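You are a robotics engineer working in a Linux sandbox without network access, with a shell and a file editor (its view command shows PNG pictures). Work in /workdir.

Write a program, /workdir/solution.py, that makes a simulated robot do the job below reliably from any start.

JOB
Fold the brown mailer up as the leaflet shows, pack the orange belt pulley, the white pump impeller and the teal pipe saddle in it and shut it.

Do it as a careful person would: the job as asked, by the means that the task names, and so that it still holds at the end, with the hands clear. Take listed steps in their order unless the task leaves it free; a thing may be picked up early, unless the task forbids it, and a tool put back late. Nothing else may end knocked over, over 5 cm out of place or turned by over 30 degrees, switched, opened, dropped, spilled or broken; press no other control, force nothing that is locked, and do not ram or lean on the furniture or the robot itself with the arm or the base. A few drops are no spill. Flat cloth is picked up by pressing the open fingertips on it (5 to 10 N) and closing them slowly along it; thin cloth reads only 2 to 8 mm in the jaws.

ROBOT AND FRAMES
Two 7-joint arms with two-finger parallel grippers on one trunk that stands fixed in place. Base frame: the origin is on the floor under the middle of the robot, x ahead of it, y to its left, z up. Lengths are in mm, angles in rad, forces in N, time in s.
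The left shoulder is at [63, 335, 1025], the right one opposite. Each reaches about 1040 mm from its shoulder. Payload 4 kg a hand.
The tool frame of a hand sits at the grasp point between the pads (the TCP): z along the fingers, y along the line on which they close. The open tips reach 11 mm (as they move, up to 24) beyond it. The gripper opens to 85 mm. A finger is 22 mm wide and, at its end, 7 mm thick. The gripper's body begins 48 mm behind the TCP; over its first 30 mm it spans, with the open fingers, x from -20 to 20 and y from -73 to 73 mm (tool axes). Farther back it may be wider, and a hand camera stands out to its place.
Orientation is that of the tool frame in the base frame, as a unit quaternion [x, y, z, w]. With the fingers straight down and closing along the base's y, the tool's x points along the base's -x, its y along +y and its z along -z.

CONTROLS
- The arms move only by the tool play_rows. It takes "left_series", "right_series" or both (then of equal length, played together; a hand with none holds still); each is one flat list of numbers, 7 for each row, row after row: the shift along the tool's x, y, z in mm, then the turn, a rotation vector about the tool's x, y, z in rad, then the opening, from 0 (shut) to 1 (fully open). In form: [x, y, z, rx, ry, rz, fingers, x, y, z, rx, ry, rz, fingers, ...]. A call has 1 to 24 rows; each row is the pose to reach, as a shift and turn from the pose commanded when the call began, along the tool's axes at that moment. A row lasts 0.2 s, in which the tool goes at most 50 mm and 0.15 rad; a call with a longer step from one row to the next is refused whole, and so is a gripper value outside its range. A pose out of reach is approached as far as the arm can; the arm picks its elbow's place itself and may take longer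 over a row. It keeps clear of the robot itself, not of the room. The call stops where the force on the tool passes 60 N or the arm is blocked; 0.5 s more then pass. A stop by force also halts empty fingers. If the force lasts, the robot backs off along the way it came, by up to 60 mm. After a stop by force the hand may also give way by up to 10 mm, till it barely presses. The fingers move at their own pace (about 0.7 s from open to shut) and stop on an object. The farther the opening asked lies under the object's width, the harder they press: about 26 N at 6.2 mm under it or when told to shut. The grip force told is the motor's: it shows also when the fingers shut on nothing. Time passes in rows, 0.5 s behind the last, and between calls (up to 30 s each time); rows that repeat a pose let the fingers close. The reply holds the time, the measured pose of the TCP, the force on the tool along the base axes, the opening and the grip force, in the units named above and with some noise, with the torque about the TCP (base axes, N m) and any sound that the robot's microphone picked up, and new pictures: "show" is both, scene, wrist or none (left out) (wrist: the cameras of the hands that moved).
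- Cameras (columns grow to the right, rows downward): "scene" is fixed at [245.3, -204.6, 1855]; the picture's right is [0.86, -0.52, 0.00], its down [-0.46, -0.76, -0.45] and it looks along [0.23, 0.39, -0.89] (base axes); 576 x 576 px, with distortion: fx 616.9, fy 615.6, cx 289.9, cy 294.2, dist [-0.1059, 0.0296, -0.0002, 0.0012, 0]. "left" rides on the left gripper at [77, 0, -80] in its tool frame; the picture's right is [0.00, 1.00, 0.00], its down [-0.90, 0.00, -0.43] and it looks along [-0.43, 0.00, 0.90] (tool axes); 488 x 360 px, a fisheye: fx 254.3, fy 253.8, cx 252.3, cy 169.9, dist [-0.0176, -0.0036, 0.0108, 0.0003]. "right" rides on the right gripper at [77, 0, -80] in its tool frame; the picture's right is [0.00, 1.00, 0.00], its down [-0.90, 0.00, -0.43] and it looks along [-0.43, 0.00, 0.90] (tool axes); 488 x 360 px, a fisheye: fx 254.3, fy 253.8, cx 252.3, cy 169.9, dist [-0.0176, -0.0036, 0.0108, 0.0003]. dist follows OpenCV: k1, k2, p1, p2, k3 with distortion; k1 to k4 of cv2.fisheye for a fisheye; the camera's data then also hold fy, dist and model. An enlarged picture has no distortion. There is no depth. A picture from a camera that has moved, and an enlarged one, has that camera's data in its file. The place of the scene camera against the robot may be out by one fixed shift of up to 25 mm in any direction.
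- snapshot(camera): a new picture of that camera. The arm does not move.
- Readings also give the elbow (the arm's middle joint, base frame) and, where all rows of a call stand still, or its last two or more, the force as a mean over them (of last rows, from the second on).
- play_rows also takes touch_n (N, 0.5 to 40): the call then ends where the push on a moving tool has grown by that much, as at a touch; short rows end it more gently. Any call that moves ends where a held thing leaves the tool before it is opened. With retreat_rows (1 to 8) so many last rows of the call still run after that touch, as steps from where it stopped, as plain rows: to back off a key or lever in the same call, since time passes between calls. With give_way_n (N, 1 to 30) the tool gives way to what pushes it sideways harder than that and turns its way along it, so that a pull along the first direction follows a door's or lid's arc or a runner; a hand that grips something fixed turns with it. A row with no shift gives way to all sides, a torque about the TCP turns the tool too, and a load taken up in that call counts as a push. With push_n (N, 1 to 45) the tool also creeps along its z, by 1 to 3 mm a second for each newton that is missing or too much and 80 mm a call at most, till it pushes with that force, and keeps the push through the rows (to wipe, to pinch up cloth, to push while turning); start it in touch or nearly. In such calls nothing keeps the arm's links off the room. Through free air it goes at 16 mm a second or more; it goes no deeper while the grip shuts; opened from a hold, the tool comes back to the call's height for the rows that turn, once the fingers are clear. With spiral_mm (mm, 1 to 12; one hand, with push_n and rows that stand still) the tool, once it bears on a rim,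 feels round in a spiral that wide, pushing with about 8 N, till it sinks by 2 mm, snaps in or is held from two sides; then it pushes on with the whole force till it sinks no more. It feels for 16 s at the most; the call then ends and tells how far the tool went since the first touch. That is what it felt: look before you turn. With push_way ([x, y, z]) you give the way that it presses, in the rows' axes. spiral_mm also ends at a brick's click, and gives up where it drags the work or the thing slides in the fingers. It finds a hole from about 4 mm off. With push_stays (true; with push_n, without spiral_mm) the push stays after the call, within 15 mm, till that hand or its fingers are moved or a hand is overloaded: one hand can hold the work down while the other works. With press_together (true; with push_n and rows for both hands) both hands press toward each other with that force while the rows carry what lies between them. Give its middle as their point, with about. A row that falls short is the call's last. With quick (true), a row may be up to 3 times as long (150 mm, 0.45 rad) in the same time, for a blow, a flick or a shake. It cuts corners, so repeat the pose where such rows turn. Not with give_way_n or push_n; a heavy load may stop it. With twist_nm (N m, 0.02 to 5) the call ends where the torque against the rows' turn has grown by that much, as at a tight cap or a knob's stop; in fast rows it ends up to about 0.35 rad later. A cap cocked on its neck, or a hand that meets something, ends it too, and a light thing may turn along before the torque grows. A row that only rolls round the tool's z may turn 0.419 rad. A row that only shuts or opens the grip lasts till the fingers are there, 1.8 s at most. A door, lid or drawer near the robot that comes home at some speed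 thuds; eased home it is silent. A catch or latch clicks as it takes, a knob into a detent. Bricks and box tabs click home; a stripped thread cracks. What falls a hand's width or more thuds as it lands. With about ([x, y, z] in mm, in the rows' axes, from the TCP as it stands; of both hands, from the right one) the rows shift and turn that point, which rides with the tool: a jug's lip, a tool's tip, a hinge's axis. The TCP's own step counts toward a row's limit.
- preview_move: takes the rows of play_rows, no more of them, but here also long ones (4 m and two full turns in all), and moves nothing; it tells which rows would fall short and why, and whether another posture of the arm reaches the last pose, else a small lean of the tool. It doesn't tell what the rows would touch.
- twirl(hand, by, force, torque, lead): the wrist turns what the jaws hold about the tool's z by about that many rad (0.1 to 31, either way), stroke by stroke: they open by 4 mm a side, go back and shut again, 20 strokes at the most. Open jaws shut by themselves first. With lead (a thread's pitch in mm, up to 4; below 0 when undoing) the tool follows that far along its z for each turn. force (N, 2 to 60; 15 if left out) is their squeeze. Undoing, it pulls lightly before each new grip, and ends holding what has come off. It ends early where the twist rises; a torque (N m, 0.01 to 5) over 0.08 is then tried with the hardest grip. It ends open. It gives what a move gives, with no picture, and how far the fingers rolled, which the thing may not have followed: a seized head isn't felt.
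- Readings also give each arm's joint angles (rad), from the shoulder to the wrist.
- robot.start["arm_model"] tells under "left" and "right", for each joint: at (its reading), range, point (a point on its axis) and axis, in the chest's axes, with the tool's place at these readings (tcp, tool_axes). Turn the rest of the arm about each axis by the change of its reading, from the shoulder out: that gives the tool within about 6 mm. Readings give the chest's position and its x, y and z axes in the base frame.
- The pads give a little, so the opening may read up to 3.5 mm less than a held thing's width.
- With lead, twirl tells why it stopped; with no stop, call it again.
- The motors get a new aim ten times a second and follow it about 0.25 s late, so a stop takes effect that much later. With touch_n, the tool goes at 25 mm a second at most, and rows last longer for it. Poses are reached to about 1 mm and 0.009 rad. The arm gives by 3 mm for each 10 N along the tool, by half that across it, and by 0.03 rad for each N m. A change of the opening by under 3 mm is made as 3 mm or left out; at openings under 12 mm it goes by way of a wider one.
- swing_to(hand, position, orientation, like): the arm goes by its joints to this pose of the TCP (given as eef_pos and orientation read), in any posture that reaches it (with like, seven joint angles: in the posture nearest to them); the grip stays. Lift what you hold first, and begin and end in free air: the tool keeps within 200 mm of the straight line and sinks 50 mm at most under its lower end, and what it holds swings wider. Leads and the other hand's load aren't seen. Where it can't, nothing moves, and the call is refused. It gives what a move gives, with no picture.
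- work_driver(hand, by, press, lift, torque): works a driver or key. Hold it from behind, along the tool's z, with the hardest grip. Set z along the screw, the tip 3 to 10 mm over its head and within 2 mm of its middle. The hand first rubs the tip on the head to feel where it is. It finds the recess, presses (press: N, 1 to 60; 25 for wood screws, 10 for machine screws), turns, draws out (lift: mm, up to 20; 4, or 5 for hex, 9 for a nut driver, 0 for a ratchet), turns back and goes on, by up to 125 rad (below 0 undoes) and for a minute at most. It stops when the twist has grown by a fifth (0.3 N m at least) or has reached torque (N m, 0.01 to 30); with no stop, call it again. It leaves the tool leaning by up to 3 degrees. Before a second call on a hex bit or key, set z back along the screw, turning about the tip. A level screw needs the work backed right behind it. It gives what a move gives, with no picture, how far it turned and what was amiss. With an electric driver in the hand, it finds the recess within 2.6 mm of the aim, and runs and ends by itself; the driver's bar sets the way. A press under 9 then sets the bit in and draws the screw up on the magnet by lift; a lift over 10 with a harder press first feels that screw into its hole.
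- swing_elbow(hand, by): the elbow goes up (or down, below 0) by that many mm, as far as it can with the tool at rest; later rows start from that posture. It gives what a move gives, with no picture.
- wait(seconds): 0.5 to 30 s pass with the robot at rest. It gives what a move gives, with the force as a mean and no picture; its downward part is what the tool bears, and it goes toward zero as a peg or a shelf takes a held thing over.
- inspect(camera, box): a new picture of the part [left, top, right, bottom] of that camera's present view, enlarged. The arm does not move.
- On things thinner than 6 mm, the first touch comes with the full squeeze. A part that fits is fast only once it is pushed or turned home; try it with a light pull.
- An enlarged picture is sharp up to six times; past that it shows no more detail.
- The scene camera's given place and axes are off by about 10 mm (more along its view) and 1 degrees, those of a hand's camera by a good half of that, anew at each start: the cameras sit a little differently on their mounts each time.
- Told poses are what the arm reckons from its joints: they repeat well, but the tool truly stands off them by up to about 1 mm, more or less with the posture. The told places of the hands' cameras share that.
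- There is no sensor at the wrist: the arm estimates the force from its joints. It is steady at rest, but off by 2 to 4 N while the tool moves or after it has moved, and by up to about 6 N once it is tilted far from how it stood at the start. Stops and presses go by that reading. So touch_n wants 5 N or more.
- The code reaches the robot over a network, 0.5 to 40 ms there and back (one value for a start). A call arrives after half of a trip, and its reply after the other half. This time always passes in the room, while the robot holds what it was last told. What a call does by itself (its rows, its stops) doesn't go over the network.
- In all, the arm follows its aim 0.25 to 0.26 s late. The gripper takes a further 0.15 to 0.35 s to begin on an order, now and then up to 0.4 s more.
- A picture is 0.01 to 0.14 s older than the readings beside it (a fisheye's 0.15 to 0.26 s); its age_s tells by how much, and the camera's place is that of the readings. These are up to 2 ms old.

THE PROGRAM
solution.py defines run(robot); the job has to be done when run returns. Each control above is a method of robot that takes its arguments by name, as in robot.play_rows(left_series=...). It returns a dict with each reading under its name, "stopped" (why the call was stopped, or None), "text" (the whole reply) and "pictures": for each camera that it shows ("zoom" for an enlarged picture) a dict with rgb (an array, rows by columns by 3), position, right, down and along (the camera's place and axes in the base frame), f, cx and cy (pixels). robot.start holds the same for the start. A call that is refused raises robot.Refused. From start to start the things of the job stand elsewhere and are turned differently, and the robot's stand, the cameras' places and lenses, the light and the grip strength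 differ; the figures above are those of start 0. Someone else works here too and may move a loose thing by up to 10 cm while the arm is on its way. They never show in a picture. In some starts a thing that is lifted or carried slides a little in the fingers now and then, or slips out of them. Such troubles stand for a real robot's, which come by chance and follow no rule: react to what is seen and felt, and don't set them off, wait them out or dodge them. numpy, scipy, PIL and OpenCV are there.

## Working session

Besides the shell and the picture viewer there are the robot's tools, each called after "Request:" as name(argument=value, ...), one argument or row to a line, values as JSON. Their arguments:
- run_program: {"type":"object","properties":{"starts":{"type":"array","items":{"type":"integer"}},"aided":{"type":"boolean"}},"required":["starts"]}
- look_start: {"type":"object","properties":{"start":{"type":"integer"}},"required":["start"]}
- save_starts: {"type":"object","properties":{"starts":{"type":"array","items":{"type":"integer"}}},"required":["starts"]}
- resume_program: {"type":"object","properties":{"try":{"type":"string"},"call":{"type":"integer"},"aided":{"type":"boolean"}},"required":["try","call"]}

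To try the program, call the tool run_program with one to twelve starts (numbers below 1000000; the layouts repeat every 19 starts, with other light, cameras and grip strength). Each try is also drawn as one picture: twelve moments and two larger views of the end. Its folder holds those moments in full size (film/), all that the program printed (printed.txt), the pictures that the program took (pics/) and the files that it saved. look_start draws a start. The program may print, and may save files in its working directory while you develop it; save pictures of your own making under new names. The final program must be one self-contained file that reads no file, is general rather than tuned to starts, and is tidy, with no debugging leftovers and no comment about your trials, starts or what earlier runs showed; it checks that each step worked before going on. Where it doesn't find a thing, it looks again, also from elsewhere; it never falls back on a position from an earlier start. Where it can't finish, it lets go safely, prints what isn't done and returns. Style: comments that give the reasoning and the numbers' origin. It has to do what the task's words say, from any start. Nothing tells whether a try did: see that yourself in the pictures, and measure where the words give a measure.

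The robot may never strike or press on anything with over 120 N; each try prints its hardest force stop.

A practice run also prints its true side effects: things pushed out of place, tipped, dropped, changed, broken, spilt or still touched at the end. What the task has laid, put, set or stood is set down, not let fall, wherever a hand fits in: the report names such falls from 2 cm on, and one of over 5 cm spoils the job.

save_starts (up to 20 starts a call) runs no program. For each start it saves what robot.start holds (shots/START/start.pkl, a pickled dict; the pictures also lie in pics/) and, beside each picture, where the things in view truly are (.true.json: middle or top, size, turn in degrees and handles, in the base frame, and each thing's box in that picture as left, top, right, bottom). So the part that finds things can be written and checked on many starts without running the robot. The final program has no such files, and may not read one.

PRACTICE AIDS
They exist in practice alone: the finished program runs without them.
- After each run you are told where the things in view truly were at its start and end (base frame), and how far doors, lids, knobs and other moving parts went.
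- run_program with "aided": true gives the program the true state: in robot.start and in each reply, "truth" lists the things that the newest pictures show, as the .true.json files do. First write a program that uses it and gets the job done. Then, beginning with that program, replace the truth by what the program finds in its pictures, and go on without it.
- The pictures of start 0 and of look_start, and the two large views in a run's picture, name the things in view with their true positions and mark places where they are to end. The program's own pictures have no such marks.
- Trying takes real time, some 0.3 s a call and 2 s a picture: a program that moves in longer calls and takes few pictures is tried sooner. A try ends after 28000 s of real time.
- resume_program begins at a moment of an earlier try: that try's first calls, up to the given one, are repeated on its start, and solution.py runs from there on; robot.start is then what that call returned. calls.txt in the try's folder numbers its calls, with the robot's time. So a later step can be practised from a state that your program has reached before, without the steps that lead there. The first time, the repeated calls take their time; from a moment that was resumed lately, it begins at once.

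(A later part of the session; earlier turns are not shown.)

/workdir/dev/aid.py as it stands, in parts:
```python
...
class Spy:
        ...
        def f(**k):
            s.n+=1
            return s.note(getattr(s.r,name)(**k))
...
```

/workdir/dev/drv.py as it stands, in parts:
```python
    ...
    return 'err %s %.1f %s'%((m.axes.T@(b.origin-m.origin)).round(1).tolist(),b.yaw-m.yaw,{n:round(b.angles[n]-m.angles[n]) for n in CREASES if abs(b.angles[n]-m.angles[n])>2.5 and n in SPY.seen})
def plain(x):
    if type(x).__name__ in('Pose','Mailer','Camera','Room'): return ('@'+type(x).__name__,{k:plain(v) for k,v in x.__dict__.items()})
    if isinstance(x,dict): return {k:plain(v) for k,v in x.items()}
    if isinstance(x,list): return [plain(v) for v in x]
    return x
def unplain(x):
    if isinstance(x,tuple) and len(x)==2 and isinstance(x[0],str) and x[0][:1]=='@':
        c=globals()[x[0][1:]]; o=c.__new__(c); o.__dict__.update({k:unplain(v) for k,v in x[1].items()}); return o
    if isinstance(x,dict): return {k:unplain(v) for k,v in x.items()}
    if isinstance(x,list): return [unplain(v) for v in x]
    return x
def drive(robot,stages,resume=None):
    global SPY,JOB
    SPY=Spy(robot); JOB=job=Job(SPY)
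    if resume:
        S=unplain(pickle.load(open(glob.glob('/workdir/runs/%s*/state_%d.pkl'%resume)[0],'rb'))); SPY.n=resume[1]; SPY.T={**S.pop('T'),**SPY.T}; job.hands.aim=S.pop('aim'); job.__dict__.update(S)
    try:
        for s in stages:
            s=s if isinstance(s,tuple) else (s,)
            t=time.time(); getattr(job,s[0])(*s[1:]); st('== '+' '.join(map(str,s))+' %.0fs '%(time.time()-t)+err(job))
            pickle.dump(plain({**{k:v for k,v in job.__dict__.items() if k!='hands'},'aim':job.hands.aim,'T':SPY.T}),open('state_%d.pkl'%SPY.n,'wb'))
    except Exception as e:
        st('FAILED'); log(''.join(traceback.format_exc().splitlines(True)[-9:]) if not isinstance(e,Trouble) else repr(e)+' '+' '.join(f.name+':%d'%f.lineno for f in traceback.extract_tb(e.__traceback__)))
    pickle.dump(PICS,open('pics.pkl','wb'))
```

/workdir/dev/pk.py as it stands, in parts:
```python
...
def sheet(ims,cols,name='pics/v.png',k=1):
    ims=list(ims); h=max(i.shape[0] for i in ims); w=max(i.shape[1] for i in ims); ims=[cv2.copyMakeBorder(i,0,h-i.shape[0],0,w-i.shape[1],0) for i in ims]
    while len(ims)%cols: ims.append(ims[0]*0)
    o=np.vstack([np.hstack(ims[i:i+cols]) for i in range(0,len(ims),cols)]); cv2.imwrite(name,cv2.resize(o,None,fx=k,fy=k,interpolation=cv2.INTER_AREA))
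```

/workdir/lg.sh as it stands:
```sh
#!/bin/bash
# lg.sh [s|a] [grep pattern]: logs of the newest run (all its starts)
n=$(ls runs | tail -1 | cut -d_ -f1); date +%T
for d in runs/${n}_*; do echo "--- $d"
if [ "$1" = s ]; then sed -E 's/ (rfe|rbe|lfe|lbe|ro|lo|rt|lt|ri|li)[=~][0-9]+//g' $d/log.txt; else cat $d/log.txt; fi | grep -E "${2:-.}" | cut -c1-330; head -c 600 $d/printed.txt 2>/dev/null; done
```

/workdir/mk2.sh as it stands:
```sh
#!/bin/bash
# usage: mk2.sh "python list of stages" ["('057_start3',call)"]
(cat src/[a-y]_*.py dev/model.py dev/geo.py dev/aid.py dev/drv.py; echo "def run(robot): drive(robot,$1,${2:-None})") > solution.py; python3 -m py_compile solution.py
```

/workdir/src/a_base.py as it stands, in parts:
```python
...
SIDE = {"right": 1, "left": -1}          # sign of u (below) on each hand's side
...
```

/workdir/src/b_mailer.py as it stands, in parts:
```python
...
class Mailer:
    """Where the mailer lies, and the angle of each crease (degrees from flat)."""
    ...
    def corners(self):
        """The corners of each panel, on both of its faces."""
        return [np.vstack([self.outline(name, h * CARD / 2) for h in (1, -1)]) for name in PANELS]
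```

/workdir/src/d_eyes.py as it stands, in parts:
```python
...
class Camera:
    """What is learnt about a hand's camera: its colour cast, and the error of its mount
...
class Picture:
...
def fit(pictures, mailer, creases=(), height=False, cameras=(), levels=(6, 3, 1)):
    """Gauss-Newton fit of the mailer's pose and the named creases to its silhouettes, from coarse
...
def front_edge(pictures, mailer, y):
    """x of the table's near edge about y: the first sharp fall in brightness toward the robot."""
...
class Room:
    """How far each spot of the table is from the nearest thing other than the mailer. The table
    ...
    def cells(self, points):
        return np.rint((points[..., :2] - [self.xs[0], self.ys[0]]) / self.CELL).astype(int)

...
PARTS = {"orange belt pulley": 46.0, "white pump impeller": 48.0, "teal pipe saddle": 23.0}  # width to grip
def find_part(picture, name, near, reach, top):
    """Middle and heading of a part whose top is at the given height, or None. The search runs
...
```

Request:
run_program(
  starts=[19,27,28,29,36,37],
  aided=true,
)

```text
start 19: the program ran to its end; ended at 84 s after 38 calls; force stops 0; side effects: none; picture: runs/057_start19/film.png
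truly, at the start (base frame, mm): brown mailer middle [462.0, 342.0, 741.0], turned -118.0 degrees; orange belt pulley middle [661.0, -88.0, 752.0], turned 99.0 degrees; brown mailer inside top [466.0, 340.0, 743.0], turned -118.0 degrees; white pump impeller middle [592.0, -99.0, 752.0], turned 99.0 degrees; teal pipe saddle middle [524.0, -110.0, 752.0], turned 99.0 degrees; brown mailer right outer wall middle [406.0, 233.0, 741.0], turned to -0.0 degrees (shut 90.0, open 0.0); brown mailer back wall middle [538.0, 302.0, 741.0], turned to -0.0 degrees (shut 90.0, open 0.0); brown mailer right back ear middle [487.0, 207.0, 741.0], turned to 0.0 degrees (shut 90.0, open 0.0); brown mailer right wall top middle [388.0, 200.0, 741.0], turned to -0.0 degrees (shut 90.0, open 0.0); brown mailer front wall middle [387.0, 381.0, 741.0], turned to 0.0 degrees (shut 90.0, open 0.0); brown mailer right front ear middle [338.0, 285.0, 741.0], turned to -0.0 degrees (shut 90.0, open 0.0); brown mailer right inner wall middle [371.0, 168.0, 741.0], turned to -0.0 degrees (shut 90.0, open 0.0); brown mailer lid middle [612.0, 263.0, 741.0], turned to -0.0 degrees (shut 90.0, open 0.0); brown mailer right lid wing middle [565.0, 173.0, 741.0], turned to 0.0 degrees (shut 90.0, open 0.0); brown mailer left back ear middle [586.0, 398.0, 741.0], turned to 0.0 degrees (shut 90.0, open 0.0); brown mailer left outer wall middle [519.0, 450.0, 741.0], turned to -0.0 degrees (shut 90.0, open 0.0)
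truly, at the end (base frame, mm): brown mailer middle [462.0, 342.0, 741.0], turned -118.0 degrees; orange belt pulley middle [661.0, -88.0, 752.0], turned 99.0 degrees; brown mailer inside top [466.0, 340.0, 743.0], turned -118.0 degrees; white pump impeller middle [592.0, -99.0, 752.0], turned 99.0 degrees; teal pipe saddle middle [524.0, -110.0, 752.0], turned 99.0 degrees; grey order tray middle [592.0, -99.0, 744.0], turned 99.0 degrees; blue cloth middle [714.0, 715.0, 763.0], its own corners [[637.0, 738.0, 741.0], [644.0, 626.0, 747.0], [791.0, 749.0, 741.0], [698.0, 776.0, 758.0]], 21% lying open; brown mailer right inner wall middle [371.0, 168.0, 741.0], turned to -0.0 degrees (shut 90.0, open 0.0); brown mailer right lid wing middle [565.0, 173.0, 741.0], turned to 0.0 degrees (shut 90.0, open 0.0); brown mailer left inner wall middle [553.0, 516.0, 741.0], turned to -0.0 degrees (shut 90.0, open 0.0); brown mailer right back ear middle [487.0, 207.0, 741.0], turned to 0.0 degrees (shut 90.0, open 0.0); brown mailer right wall top middle [388.0, 200.0, 741.0], turned to -0.0 degrees (shut 90.0, open 0.0); brown mailer left wall top middle [536.0, 484.0, 741.0], turned to -0.0 degrees (shut 90.0, open 0.0); brown mailer left front ear middle [437.0, 476.0, 741.0], turned to -0.0 degrees (shut 90.0, open 0.0); brown mailer right outer wall middle [406.0, 233.0, 741.0], turned to -0.0 degrees (shut 90.0, open 0.0); brown mailer left outer wall middle [519.0, 450.0, 741.0], turned to -0.0 degrees (shut 90.0, open 0.0)
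truly, parts that move: brown mailer right outer wall turns from 90 (shut) to 0 (open) degrees: -0 at the start, -0 to -0 on the way, -0 at the end; brown mailer back wall turns from 90 (shut) to 0 (open) degrees: -0 at the start, -0 to -0 on the way, -0 at the end; brown mailer right back ear turns from 90 (shut) to 0 (open) degrees: 0 at the start, 0 to 0 on the way, 0 at the end; brown mailer right wall top turns from 90 (shut) to 0 (open) degrees: -0 at the start, -0 to -0 on the way, -0 at the end; brown mailer front wall turns from 90 (shut) to 0 (open) degrees: 0 at the start, 0 to 0 on the way, 0 at the end; brown mailer right front ear turns from 90 (shut) to 0 (open) degrees: -0 at the start, -0 to -0 on the way, -0 at the end; brown mailer right inner wall turns from 90 (shut) to 0 (open) degrees: -0 at the start, -0 to -0 on the way, -0 at the end; brown mailer lid turns from 90 (shut) to 0 (open) degrees: -0 at the start, -0 to -0 on the way, -0 at the end

start 27: the program ran to its end; ended at 83 s after 38 calls; force stops 0; side effects: none; picture: runs/057_start27/film.png
truly, at the start (base frame, mm): brown mailer middle [390.0, 113.0, 741.0], turned -48.0 degrees; orange belt pulley middle [398.0, -281.0, 752.0], turned 48.0 degrees; brown mailer inside top [393.0, 115.0, 743.0], turned -48.0 degrees; white pump impeller middle [346.0, -234.0, 752.0], turned 48.0 degrees; teal pipe saddle middle [295.0, -187.0, 752.0], turned 48.0 degrees; brown mailer right outer wall middle [472.0, 22.0, 741.0], turned to -0.0 degrees (shut 90.0, open 0.0); brown mailer right back ear middle [525.0, 90.0, 741.0], turned to 0.0 degrees (shut 90.0, open 0.0); brown mailer right wall top middle [498.0, -6.0, 741.0], turned to -0.0 degrees (shut 90.0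, open 0.0); brown mailer back wall middle [453.0, 170.0, 741.0], turned to -0.0 degrees (shut 90.0, open 0.0); brown mailer right front ear middle [400.0, -23.0, 741.0], turned to -0.0 degrees (shut 90.0, open 0.0); brown mailer right inner wall middle [522.0, -32.0, 741.0], turned to -0.0 degrees (shut 90.0, open 0.0); brown mailer front wall middle [327.0, 55.0, 741.0], turned to 0.0 degrees (shut 90.0, open 0.0); grey order tray middle [346.0, -234.0, 744.0], turned 48.0 degrees; brown mailer right lid wing middle [584.0, 151.0, 741.0], turned to 0.0 degrees (shut 90.0, open 0.0); brown mailer lid middle [515.0, 227.0, 741.0], turned to -0.0 degrees (shut 90.0, open 0.0); brown mailer left back ear middle [380.0, 249.0, 741.0], turned to 0.0 degrees (shut 90.0, open 0.0)
truly, at the end (base frame, mm): brown mailer middle [390.0, 113.0, 741.0], turned -48.0 degrees; orange belt pulley middle [398.0, -281.0, 752.0], turned 48.0 degrees; brown mailer inside top [393.0, 115.0, 743.0], turned -48.0 degrees; white pump impeller middle [346.0, -234.0, 752.0], turned 48.0 degrees; teal pipe saddle middle [295.0, -187.0, 752.0], turned 48.0 degrees; grey order tray middle [346.0, -234.0, 744.0], turned 48.0 degrees; brown mailer left lid wing middle [446.0, 302.0, 741.0], turned to 0.0 degrees (shut 90.0, open 0.0); blue cloth middle [614.0, 565.0, 763.0], its own corners [[537.0, 588.0, 741.0], [544.0, 476.0, 747.0], [691.0, 599.0, 741.0], [598.0, 626.0, 758.0]], 21% lying open; brown mailer left back ear middle [380.0, 249.0, 741.0], turned to 0.0 degrees (shut 90.0, open 0.0); brown mailer right front ear middle [400.0, -23.0, 741.0], turned to -0.0 degrees (shut 90.0, open 0.0); brown mailer right inner wall middle [522.0, -32.0, 741.0], turned to -0.0 degrees (shut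 90.0, open 0.0); brown mailer left inner wall middle [258.0, 258.0, 741.0], turned to -0.0 degrees (shut 90.0, open 0.0); brown mailer tuck flap middle [575.0, 281.0, 741.0], turned to -0.0 degrees (shut 90.0, open 0.0); brown mailer right wall top middle [498.0, -6.0, 741.0], turned to -0.0 degrees (shut 90.0, open 0.0); brown mailer left wall top middle [282.0, 231.0, 741.0], turned to -0.0 degrees (shut 90.0, open 0.0); brown mailer lid middle [515.0, 227.0, 741.0], turned to -0.0 degrees (shut 90.0, open 0.0)
truly, parts that move: brown mailer right outer wall turns from 90 (shut) to 0 (open) degrees: -0 at the start, -0 to -0 on the way, -0 at the end; brown mailer right back ear turns from 90 (shut) to 0 (open) degrees: 0 at the start, 0 to 0 on the way, 0 at the end; brown mailer right wall top turns from 90 (shut) to 0 (open) degrees: -0 at the start, -0 to -0 on the way, -0 at the end; brown mailer back wall turns from 90 (shut) to 0 (open) degrees: -0 at the start, -0 to -0 on the way, -0 at the end; brown mailer right front ear turns from 90 (shut) to 0 (open) degrees: -0 at the start, -0 to -0 on the way, -0 at the end; brown mailer right inner wall turns from 90 (shut) to 0 (open) degrees: -0 at the start, -0 to -0 on the way, -0 at the end; brown mailer front wall turns from 90 (shut) to 0 (open) degrees: 0 at the start, 0 to 0 on the way, 0 at the end; brown mailer right lid wing turns from 90 (shut) to 0 (open) degrees: 0 at the start, 0 to 0 on the way, 0 at the end

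start 28: the program ran to its end; ended at 86 s after 38 calls; force stops 0; side effects: none; picture: runs/057_start28/film.png
truly, at the start (base frame, mm): brown mailer middle [430.0, 183.0, 741.0], turned -43.0 degrees; orange belt pulley middle [416.0, -165.0, 752.0], turned 5.0 degrees; brown mailer inside top [433.0, 186.0, 743.0], turned -43.0 degrees; white pump impeller middle [410.0, -96.0, 752.0], turned 5.0 degrees; teal pipe saddle middle [403.0, -26.0, 752.0], turned 5.0 degrees; grey order tray middle [410.0, -96.0, 744.0], turned 5.0 degrees; brown mailer back wall middle [488.0, 246.0, 741.0], turned to -0.0 degrees (shut 90.0, open 0.0); brown mailer left back ear middle [409.0, 318.0, 741.0], turned to 0.0 degrees (shut 90.0, open 0.0); brown mailer lid middle [546.0, 307.0, 741.0], turned to -0.0 degrees (shut 90.0, open 0.0); brown mailer left lid wing middle [471.0, 376.0, 741.0], turned to 0.0 degrees (shut 90.0, open 0.0); brown mailer right front ear middle [451.0, 49.0, 741.0], turned to -0.0 degrees (shut 90.0, open 0.0); brown mailer left outer wall middle [340.0, 267.0, 741.0], turned to -0.0 degrees (shut 90.0, open 0.0); brown mailer left wall top middle [313.0, 293.0, 741.0], turned to -0.0 degrees (shut 90.0, open 0.0); brown mailer right back ear middle [566.0, 171.0, 741.0], turned to 0.0 degrees (shut 90.0, open 0.0); brown mailer right inner wall middle [573.0, 49.0, 741.0], turned to -0.0 degrees (shut 90.0, open 0.0); brown mailer tuck flap middle [600.0, 366.0, 741.0], turned to -0.0 degrees (shut 90.0, open 0.0)
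truly, at the end (base frame, mm): brown mailer middle [430.0, 183.0, 741.0], turned -43.0 degrees; orange belt pulley middle [416.0, -165.0, 752.0], turned 5.0 degrees; brown mailer inside top [433.0, 186.0, 743.0], turned -43.0 degrees; white pump impeller middle [410.0, -96.0, 752.0], turned 5.0 degrees; teal pipe saddle middle [403.0, -26.0, 752.0], turned 5.0 degrees; grey order tray middle [410.0, -96.0, 744.0], turned 5.0 degrees; brown mailer left lid wing middle [471.0, 376.0, 741.0], turned to 0.0 degrees (shut 90.0, open 0.0); brown mailer right front ear middle [451.0, 49.0, 741.0], turned to -0.0 degrees (shut 90.0, open 0.0); brown mailer left back ear middle [409.0, 318.0, 741.0], turned to 0.0 degrees (shut 90.0, open 0.0); blue cloth middle [664.0, 715.0, 763.0], its own corners [[587.0, 738.0, 741.0], [594.0, 626.0, 747.0], [741.0, 749.0, 741.0], [648.0, 776.0, 758.0]], 21% lying open; brown mailer tuck flap middle [600.0, 366.0, 741.0], turned to -0.0 degrees (shut 90.0, open 0.0); brown mailer right inner wall middle [573.0, 49.0, 741.0], turned to -0.0 degrees (shut 90.0, open 0.0); brown mailer lid middle [546.0, 307.0, 741.0], turned to -0.0 degrees (shut 90.0, open 0.0); brown mailer right wall top middle [547.0, 74.0, 741.0], turned to -0.0 degrees (shut 90.0, open 0.0); brown mailer left inner wall middle [287.0, 318.0, 741.0], turned to -0.0 degrees (shut 90.0, open 0.0); brown mailer left wall top middle [313.0, 293.0, 741.0], turned to -0.0 degrees (shut 90.0, open 0.0)
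truly, parts that move: brown mailer back wall turns from 90 (shut) to 0 (open) degrees: -0 at the start, -0 to -0 on the way, -0 at the end; brown mailer left back ear turns from 90 (shut) to 0 (open) degrees: 0 at the start, 0 to 0 on the way, 0 at the end; brown mailer lid turns from 90 (shut) to 0 (open) degrees: -0 at the start, -0 to -0 on the way, -0 at the end; brown mailer left lid wing turns from 90 (shut) to 0 (open) degrees: 0 at the start, 0 to 0 on the way, 0 at the end; brown mailer right front ear turns from 90 (shut) to 0 (open) degrees: -0 at the start, -0 to -0 on the way, -0 at the end; brown mailer left outer wall turns from 90 (shut) to 0 (open) degrees: -0 at the start, -0 to -0 on the way, -0 at the end; brown mailer left wall top turns from 90 (shut) to 0 (open) degrees: -0 at the start, -0 to -0 on the way, -0 at the end; brown mailer right back ear turns from 90 (shut) to 0 (open) degrees: 0 at the start, 0 to 0 on the way, 0 at the end

start 29: the program ran to its end; ended at 82 s after 38 calls; force stops 0; side effects: none; picture: runs/057_start29/film.png
truly, at the start (base frame, mm): brown mailer middle [385.0, 143.0, 741.0], turned -36.0 degrees; orange belt pulley middle [521.0, -115.0, 752.0], turned -172.0 degrees; brown mailer inside top [388.0, 147.0, 743.0], turned -36.0 degrees; white pump impeller middle [530.0, -185.0, 752.0], turned -172.0 degrees; teal pipe saddle middle [539.0, -254.0, 752.0], turned -172.0 degrees; brown mailer lid middle [486.0, 280.0, 741.0], turned to -0.0 degrees (shut 90.0, open 0.0); brown mailer back wall middle [436.0, 212.0, 741.0], turned to -0.0 degrees (shut 90.0, open 0.0); brown mailer right lid wing middle [568.0, 218.0, 741.0], turned to 0.0 degrees (shut 90.0, open 0.0);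 brown mailer right back ear middle [522.0, 147.0, 741.0], turned to 0.0 degrees (shut 90.0, open 0.0); brown mailer tuck flap middle [534.0, 344.0, 741.0], turned to -0.0 degrees (shut 90.0, open 0.0); brown mailer left lid wing middle [404.0, 340.0, 741.0], turned to 0.0 degrees (shut 90.0, open 0.0); brown mailer left back ear middle [349.0, 275.0, 741.0], turned to 0.0 degrees (shut 90.0, open 0.0); brown mailer right outer wall middle [484.0, 70.0, 741.0], turned to -0.0 degrees (shut 90.0, open 0.0); brown mailer right wall top middle [514.0, 48.0, 741.0], turned to -0.0 degrees (shut 90.0, open 0.0); brown mailer left outer wall middle [287.0, 216.0, 741.0], turned to -0.0 degrees (shut 90.0, open 0.0); grey order tray middle [530.0, -185.0, 744.0], turned -172.0 degrees
truly, at the end (base frame, mm): brown mailer middle [385.0, 143.0, 741.0], turned -36.0 degrees; orange belt pulley middle [521.0, -115.0, 752.0], turned -172.0 degrees; brown mailer inside top [388.0, 147.0, 743.0], turned -36.0 degrees; white pump impeller middle [530.0, -185.0, 752.0], turned -172.0 degrees; teal pipe saddle middle [539.0, -254.0, 752.0], turned -172.0 degrees; grey order tray middle [530.0, -185.0, 744.0], turned -172.0 degrees; brown mailer left lid wing middle [404.0, 340.0, 741.0], turned to 0.0 degrees (shut 90.0, open 0.0); blue cloth middle [614.0, 565.0, 763.0], its own corners [[537.0, 589.0, 741.0], [544.0, 476.0, 747.0], [691.0, 599.0, 741.0], [598.0, 627.0, 758.0]], 21% lying open; brown mailer tuck flap middle [534.0, 344.0, 741.0], turned to -0.0 degrees (shut 90.0, open 0.0); brown mailer right front ear middle [422.0, 12.0, 741.0], turned to -0.0 degrees (shut 90.0, open 0.0); brown mailer left back ear middle [349.0, 275.0, 741.0], turned to 0.0 degrees (shut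 90.0, open 0.0); brown mailer lid middle [486.0, 280.0, 741.0], turned to -0.0 degrees (shut 90.0, open 0.0); brown mailer right inner wall middle [543.0, 27.0, 741.0], turned to -0.0 degrees (shut 90.0, open 0.0); brown mailer right wall top middle [514.0, 48.0, 741.0], turned to -0.0 degrees (shut 90.0, open 0.0); brown mailer back wall middle [436.0, 212.0, 741.0], turned to -0.0 degrees (shut 90.0, open 0.0); brown mailer left inner wall middle [227.0, 260.0, 741.0], turned to -0.0 degrees (shut 90.0, open 0.0)
truly, parts that move: brown mailer lid turns from 90 (shut) to 0 (open) degrees: -0 at the start, -0 to -0 on the way, -0 at the end; brown mailer back wall turns from 90 (shut) to 0 (open) degrees: -0 at the start, -0 to -0 on the way, -0 at the end; brown mailer right lid wing turns from 90 (shut) to 0 (open) degrees: 0 at the start, 0 to 0 on the way, 0 at the end; brown mailer right back ear turns from 90 (shut) to 0 (open) degrees: 0 at the start, 0 to 0 on the way, 0 at the end; brown mailer tuck flap turns from 90 (shut) to 0 (open) degrees: -0 at the start, -0 to -0 on the way, -0 at the end; brown mailer left lid wing turns from 90 (shut) to 0 (open) degrees: 0 at the start, 0 to 0 on the way, 0 at the end; brown mailer left back ear turns from 90 (shut) to 0 (open) degrees: 0 at the start, 0 to 0 on the way, 0 at the end; brown mailer right outer wall turns from 90 (shut) to 0 (open) degrees: -0 at the start, -0 to -0 on the way, -0 at the end

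start 36: the program ran to its end; ended at 83 s after 38 calls; force stops 0; side effects: none; picture: runs/057_start36/film.png
truly, at the start (base frame, mm): brown mailer middle [423.0, 126.0, 741.0], turned -130.0 degrees; orange belt pulley middle [446.0, -186.0, 752.0], turned -90.0 degrees; brown mailer inside top [426.0, 124.0, 743.0], turned -130.0 degrees; white pump impeller middle [516.0, -186.0, 752.0], turned -90.0 degrees; teal pipe saddle middle [585.0, -185.0, 752.0], turned -90.0 degrees; brown mailer left outer wall middle [501.0, 220.0, 741.0], turned to -0.0 degrees (shut 90.0, open 0.0); brown mailer left wall top middle [525.0, 249.0, 741.0], turned to -0.0 degrees (shut 90.0, open 0.0); brown mailer left back ear middle [556.0, 155.0, 741.0], turned to 0.0 degrees (shut 90.0, open 0.0); brown mailer left inner wall middle [548.0, 277.0, 741.0], turned to -0.0 degrees (shut 90.0, open 0.0); brown mailer left front ear middle [427.0, 263.0, 741.0], turned to -0.0 degrees (shut 90.0, open 0.0); grey order tray middle [516.0, -186.0, 744.0], turned -90.0 degrees; brown mailer back wall middle [489.0, 71.0, 741.0], turned to -0.0 degrees (shut 90.0, open 0.0); brown mailer front wall middle [357.0, 181.0, 741.0], turned to 0.0 degrees (shut 90.0, open 0.0); brown mailer left lid wing middle [618.0, 96.0, 741.0], turned to 0.0 degrees (shut 90.0, open 0.0); brown mailer right lid wing middle [487.0, -60.0, 741.0], turned to 0.0 degrees (shut 90.0, open 0.0); brown mailer lid middle [553.0, 18.0, 741.0], turned to -0.0 degrees (shut 90.0, open 0.0)
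truly, at the end (base frame, mm): brown mailer middle [423.0, 126.0, 741.0], turned -130.0 degrees; orange belt pulley middle [446.0, -186.0, 752.0], turned -90.0 degrees; brown mailer inside top [426.0, 124.0, 743.0], turned -130.0 degrees; white pump impeller middle [516.0, -186.0, 752.0], turned -90.0 degrees; teal pipe saddle middle [585.0, -185.0, 752.0], turned -90.0 degrees; grey order tray middle [516.0, -186.0, 744.0], turned -90.0 degrees; blue cloth middle [613.0, 615.0, 763.0], its own corners [[537.0, 639.0, 741.0], [544.0, 526.0, 747.0], [691.0, 649.0, 741.0], [598.0, 677.0, 758.0]], 21% lying open; brown mailer right lid wing middle [487.0, -60.0, 741.0], turned to 0.0 degrees (shut 90.0, open 0.0); brown mailer left front ear middle [427.0, 263.0, 741.0], turned to -0.0 degrees (shut 90.0, open 0.0); brown mailer right back ear middle [419.0, -10.0, 741.0], turned to 0.0 degrees (shut 90.0, open 0.0); brown mailer left inner wall middle [548.0, 277.0, 741.0], turned to -0.0 degrees (shut 90.0, open 0.0); brown mailer right inner wall middle [297.0, -25.0, 741.0], turned to -0.0 degrees (shut 90.0, open 0.0); brown mailer left wall top middle [525.0, 249.0, 741.0], turned to -0.0 degrees (shut 90.0, open 0.0); brown mailer right wall top middle [321.0, 3.0, 741.0], turned to -0.0 degrees (shut 90.0, open 0.0); brown mailer left outer wall middle [501.0, 220.0, 741.0], turned to -0.0 degrees (shut 90.0, open 0.0); brown mailer tuck flap middle [615.0, -34.0, 741.0], turned to -0.0 degrees (shut 90.0, open 0.0)
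truly, parts that move: brown mailer left outer wall turns from 90 (shut) to 0 (open) degrees: -0 at the start, -0 to -0 on the way, -0 at the end; brown mailer left wall top turns from 90 (shut) to 0 (open) degrees: -0 at the start, -0 to -0 on the way, -0 at the end; brown mailer left back ear turns from 90 (shut) to 0 (open) degrees: 0 at the start, 0 to 0 on the way, 0 at the end; brown mailer left inner wall turns from 90 (shut) to 0 (open) degrees: -0 at the start, -0 to -0 on the way, -0 at the end; brown mailer left front ear turns from 90 (shut) to 0 (open) degrees: -0 at the start, -0 to -0 on the way, -0 at the end; brown mailer back wall turns from 90 (shut) to 0 (open) degrees: -0 at the start, -0 to -0 on the way, -0 at the end; brown mailer front wall turns from 90 (shut) to 0 (open) degrees: 0 at the start, 0 to 0 on the way, 0 at the end; brown mailer left lid wing turns from 90 (shut) to 0 (open) degrees: 0 at the start, 0 to 0 on the way, 0 at the end

start 37: the program ran to its end; ended at 83 s after 38 calls; force stops 0; side effects: none; picture: runs/057_start37/film.png
truly, at the start (base frame, mm): brown mailer middle [419.0, 194.0, 741.0], turned -153.0 degrees; orange belt pulley middle [502.0, -338.0, 752.0], turned -11.0 degrees; brown mailer inside top [421.0, 190.0, 743.0], turned -153.0 degrees; white pump impeller middle [516.0, -270.0, 752.0], turned -11.0 degrees; teal pipe saddle middle [530.0, -202.0, 752.0], turned -11.0 degrees; grey order tray middle [516.0, -270.0, 744.0], turned -11.0 degrees; brown mailer back wall middle [458.0, 117.0, 741.0], turned to -0.0 degrees (shut 90.0, open 0.0); brown mailer lid middle [495.0, 42.0, 741.0], turned to -0.0 degrees (shut 90.0, open 0.0); brown mailer right back ear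 middle [361.0, 70.0, 741.0], turned to 0.0 degrees (shut 90.0, open 0.0); brown mailer right lid wing middle [404.0, -3.0, 741.0], turned to 0.0 degrees (shut 90.0, open 0.0); brown mailer left back ear middle [553.0, 167.0, 741.0], turned to 0.0 degrees (shut 90.0, open 0.0); brown mailer left lid wing middle [586.0, 89.0, 741.0], turned to 0.0 degrees (shut 90.0, open 0.0); brown mailer right outer wall middle [310.0, 138.0, 741.0], turned to -0.0 degrees (shut 90.0, open 0.0); brown mailer tuck flap middle [531.0, -29.0, 741.0], turned to -0.0 degrees (shut 90.0, open 0.0); brown mailer left outer wall middle [528.0, 249.0, 741.0], turned to -0.0 degrees (shut 90.0, open 0.0); brown mailer right wall top middle [276.0, 121.0, 741.0], turned to -0.0 degrees (shut 90.0, open 0.0)
truly, at the end (base frame, mm): brown mailer middle [419.0, 194.0, 741.0], turned -153.0 degrees; orange belt pulley middle [502.0, -338.0, 752.0], turned -11.0 degrees; brown mailer inside top [421.0, 190.0, 743.0], turned -153.0 degrees; white pump impeller middle [516.0, -270.0, 752.0], turned -11.0 degrees; teal pipe saddle middle [530.0, -202.0, 752.0], turned -11.0 degrees; grey order tray middle [516.0, -270.0, 744.0], turned -11.0 degrees; brown mailer right lid wing middle [404.0, -3.0, 741.0], turned to 0.0 degrees (shut 90.0, open 0.0); brown mailer tuck flap middle [531.0, -29.0, 741.0], turned to -0.0 degrees (shut 90.0, open 0.0); blue cloth middle [664.0, 565.0, 763.0], its own corners [[587.0, 589.0, 741.0], [594.0, 476.0, 747.0], [741.0, 599.0, 741.0], [648.0, 627.0, 758.0]], 21% lying open; brown mailer lid middle [495.0, 42.0, 741.0], turned to -0.0 degrees (shut 90.0, open 0.0); brown mailer right back ear middle [361.0, 70.0, 741.0], turned to 0.0 degrees (shut 90.0, open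 0.0); brown mailer left front ear middle [477.0, 317.0, 741.0], turned to -0.0 degrees (shut 90.0, open 0.0); brown mailer back wall middle [458.0, 117.0, 741.0], turned to -0.0 degrees (shut 90.0, open 0.0); brown mailer front wall middle [381.0, 270.0, 741.0], turned to 0.0 degrees (shut 90.0, open 0.0); brown mailer left lid wing middle [586.0, 89.0, 741.0], turned to 0.0 degrees (shut 90.0, open 0.0); brown mailer right wall top middle [276.0, 121.0, 741.0], turned to -0.0 degrees (shut 90.0, open 0.0)
truly, parts that move: brown mailer back wall turns from 90 (shut) to 0 (open) degrees: -0 at the start, -0 to -0 on the way, -0 at the end; brown mailer lid turns from 90 (shut) to 0 (open) degrees: -0 at the start, -0 to -0 on the way, -0 at the end; brown mailer right back ear turns from 90 (shut) to 0 (open) degrees: 0 at the start, 0 to 0 on the way, 0 at the end; brown mailer right lid wing turns from 90 (shut) to 0 (open) degrees: 0 at the start, 0 to 0 on the way, 0 at the end; brown mailer left back ear turns from 90 (shut) to 0 (open) degrees: 0 at the start, 0 to 0 on the way, 0 at the end; brown mailer left lid wing turns from 90 (shut) to 0 (open) degrees: 0 at the start, 0 to 0 on the way, 0 at the end; brown mailer right outer wall turns from 90 (shut) to 0 (open) degrees: -0 at the start, -0 to -0 on the way, -0 at the end; brown mailer tuck flap turns from 90 (shut) to 0 (open) degrees: -0 at the start, -0 to -0 on the way, -0 at the end
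```

```bash
cd /workdir && ./lg.sh
```

```text
04:37:51
--- runs/057_start19
#38 == survey 43s err [-0.3, 1.5, -4.3] 0.4 {} |  | [462, 342, 741] -118 0 | R[328,184,264] f[0,0,0] g85 L[-343,-174,265] f[0,0,-1] g85 | hh178 q0.52l4 el1286
--- runs/057_start27
#38 == survey 48s err [0.1, -0.1, -3.6] -0.2 {} |  | [390, 113, 741] -48 0 | R[290,-247,271] f[1,2,1] g85 L[-275,260,271] f[2,-1,1] g85 | hh157 q0.45l4 el1329
--- runs/057_start28
#38 == survey 43s err [0.3, 1.4, -5.4] -0.0 {} |  | [430, 183, 741] -43 0 | R[257,-272,263] f[1,0,1] g85 L[-261,284,263] f[0,-2,1] g85 | hh221 q0.30l6 el1308
--- runs/057_start29
#38 == survey 45s err [0.3, 1.0, -3.8] -0.2 {} |  | [385, 143, 741] -36 0 | R[235,-298,270] f[-2,3,1] g85 L[-211,316,270] f[-1,0,-1] g85 | hh199 q0.38l4 el1310
--- runs/057_start36
#38 == survey 47s err [-0.1, -0.4, 2.0] -0.1 {} |  | [423, 126, 741] -130 0 | R[293,245,273] f[0,1,0] g85 L[-289,-243,273] f[1,-3,1] g85 | hh189 q0.47l7 el1349
--- runs/057_start37
#38 == survey 47s err [1.3, 0.7, -1.2] -0.2 {} |  | [419, 194, 741] -153 0 | R[174,336,268] f[1,0,0] g85 L[-172,-340,268] f[0,2,2] g85 | hh173 q0.47l4 el1317
```

```bash
cd /workdir
cat >> dev/pk.py <<'E'
def pictures(run):
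    D=pickle.load(open(glob.glob(f'runs/{run}*/pics.pkl')[0],'rb')); cams={h:Camera() for h in SIDE}
    P=[Picture(d['shot'],cams[d['hand']],d['balls']) for d in D]
    for p,d in zip(P,D): p.d=d; cams[d['hand']].mount=d['mount']
    return P,cams
src=open('dev/drv.py').read(); exec(src[src.index('def plain'):src.index('def drive')])
def state(run,n=None):
    fs=sorted(glob.glob(f'runs/{run}*/state_{n or "*"}.pkl'),key=lambda f:int(f.split('_')[-1][:-4])); return unplain(pickle.load(open(fs[-1],'rb')))
E
cat > dev/t9.py <<'E'
exec(open('dev/pk.py').read())
ims=[]
for s in (19,27,28,29,36,37):
    P,cams=pictures(f'057_start{s}'); S=state(f'057_start{s}')
    for h in SIDE: cams[h].mount=S['cameras'][h].mount
    m=fit(P[2:],Mailer([*S['box'].origin[:2],740],S['box'].yaw),cameras=list(cams.values()),levels=(3,1))
    e=front_edge(P,m,120); R=Room(P,m,e)
    print(s,m.origin,round(m.yaw,1),'edge',S['edge'],e,[c.mount for c in cams.values()])
    for n in PARTS:
        T=S['T'][n]; print('   ',n[:5],[((r[0]-T['centre'])[:2].round().tolist(),round((r[1]-T['yaw']+90)%180-90) if 'teal' in n else '') if r else None for r in (find_part(p,n,[500,-200],250,760) for p in (P[0],P[2],P[3],P[4]))])
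    im=cv2.cvtColor(np.clip(R.distance*4+40*(R.distance>0),0,255).astype(np.uint8),8)
    for c in m.corners(): cv2.polylines(im,[cv2.convexHull(np.int32(R.cells(c)[:,::-1]))],True,(0,120,255))
    im[int((e-100)/4)]=(255,0,0); ims.append(im[::-1,::-1])
sheet(ims,3,k=1.4)
E
python3 dev/t9.py
```

```text
19 [462.8 341.  740. ] -117.5 edge 314.4597080612011 313.81094386659333 [array([ -1. ,   2.1, -15.4,  -0.1,   0.3,   0.2]), array([ 5.7,  3.9, -3.3, -1. , -0.1,  0.6])]
    orang [([-2.0, -2.0], ''), None, None, None]
    white [([-2.0, -2.0], ''), None, None, None]
    teal  [([-1.0, -2.0], 1), None, None, None]
27 [389.8 112.6 740. ] -48.1 edge 213.97492372578756 213.75385024813795 [array([  2.4,  -1.3, -14.2,  -0.3,   0.2,  -0.4]), array([ 0.3,  2.7, -1.2,  0.7, -0.2, -0.2])]
    orang [([-1.0, -1.0], ''), None, None, None]
    white [([0.0, 0.0], ''), ([-2.0, 3.0], ''), None, None]
    teal  [([-1.0, -0.0], -1), ([-2.0, -1.0], 0), None, None]
28 [430.5 183.7 740. ] -43.2 edge 266.2383785720372 264.99923819669164 [array([ 0.7,  1.2, -7.4,  0.5,  0.4, -0.1]), array([ 0. ,  4.1, -8.4, -0.1,  0.5, -0.1])]
    orang [([1.0, 0.0], ''), None, None, None]
    white [([1.0, -1.0], ''), ([1.0, 4.0], ''), None, None]
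    teal  [([1.0, 1.0], -2), ([-0.0, -1.0], 1), None, ([-1.0, -1.0], 0)]
29 [385.2 143.7 740. ] -36.5 edge 214.83885903117766 214.21946780400197 [array([-4.1,  1.4, -3.6, -0.2,  0.3,  0.2]), array([ 2.8, -1.1, -0. ,  0.6, -0.2,  0.2])]
    orang [([-0.0, -1.0], ''), ([-0.0, -1.0], ''), None, None]
    white [([-1.0, -0.0], ''), None, None, None]
    teal  [([-0.0, 0.0], -1), None, None, None]
36 [422.8 126.2 740. ] -129.8 edge 213.73049856001546 213.75625672283763 [array([ 2.5, -1.8, -1.5,  0.1, -0.4, -0.5]), array([ 1.2,  0.9,  3.1,  0.1, -0.3, -0.1])]
    orang [([-0.0, 0.0], ''), ([-1.0, 1.0], ''), None, ([0.0, 1.0], '')]
    white [([-2.0, -0.0], ''), ([-2.0, 6.0], ''), ([248.0, 249.0], ''), ([248.0, 250.0], '')]
    teal  [([1.0, -0.0], 0), ([-0.0, 1.0], 2), None, None]
37 [417.9 192.6 740. ] -153.0 edge 265.11267668764117 264.8570950335273 [array([-1.1,  2.4,  9.5,  0.6, -0.1, -0.4]), array([ 3. ,  0.2, -9.1, -0. , -0.2,  0.1])]
    orang [([0.0, -0.0], ''), None, None, None]
    white [([-1.0, 1.0], ''), None, None, None]
    teal  [([-0.0, 0.0], 0), None, None, None]
```

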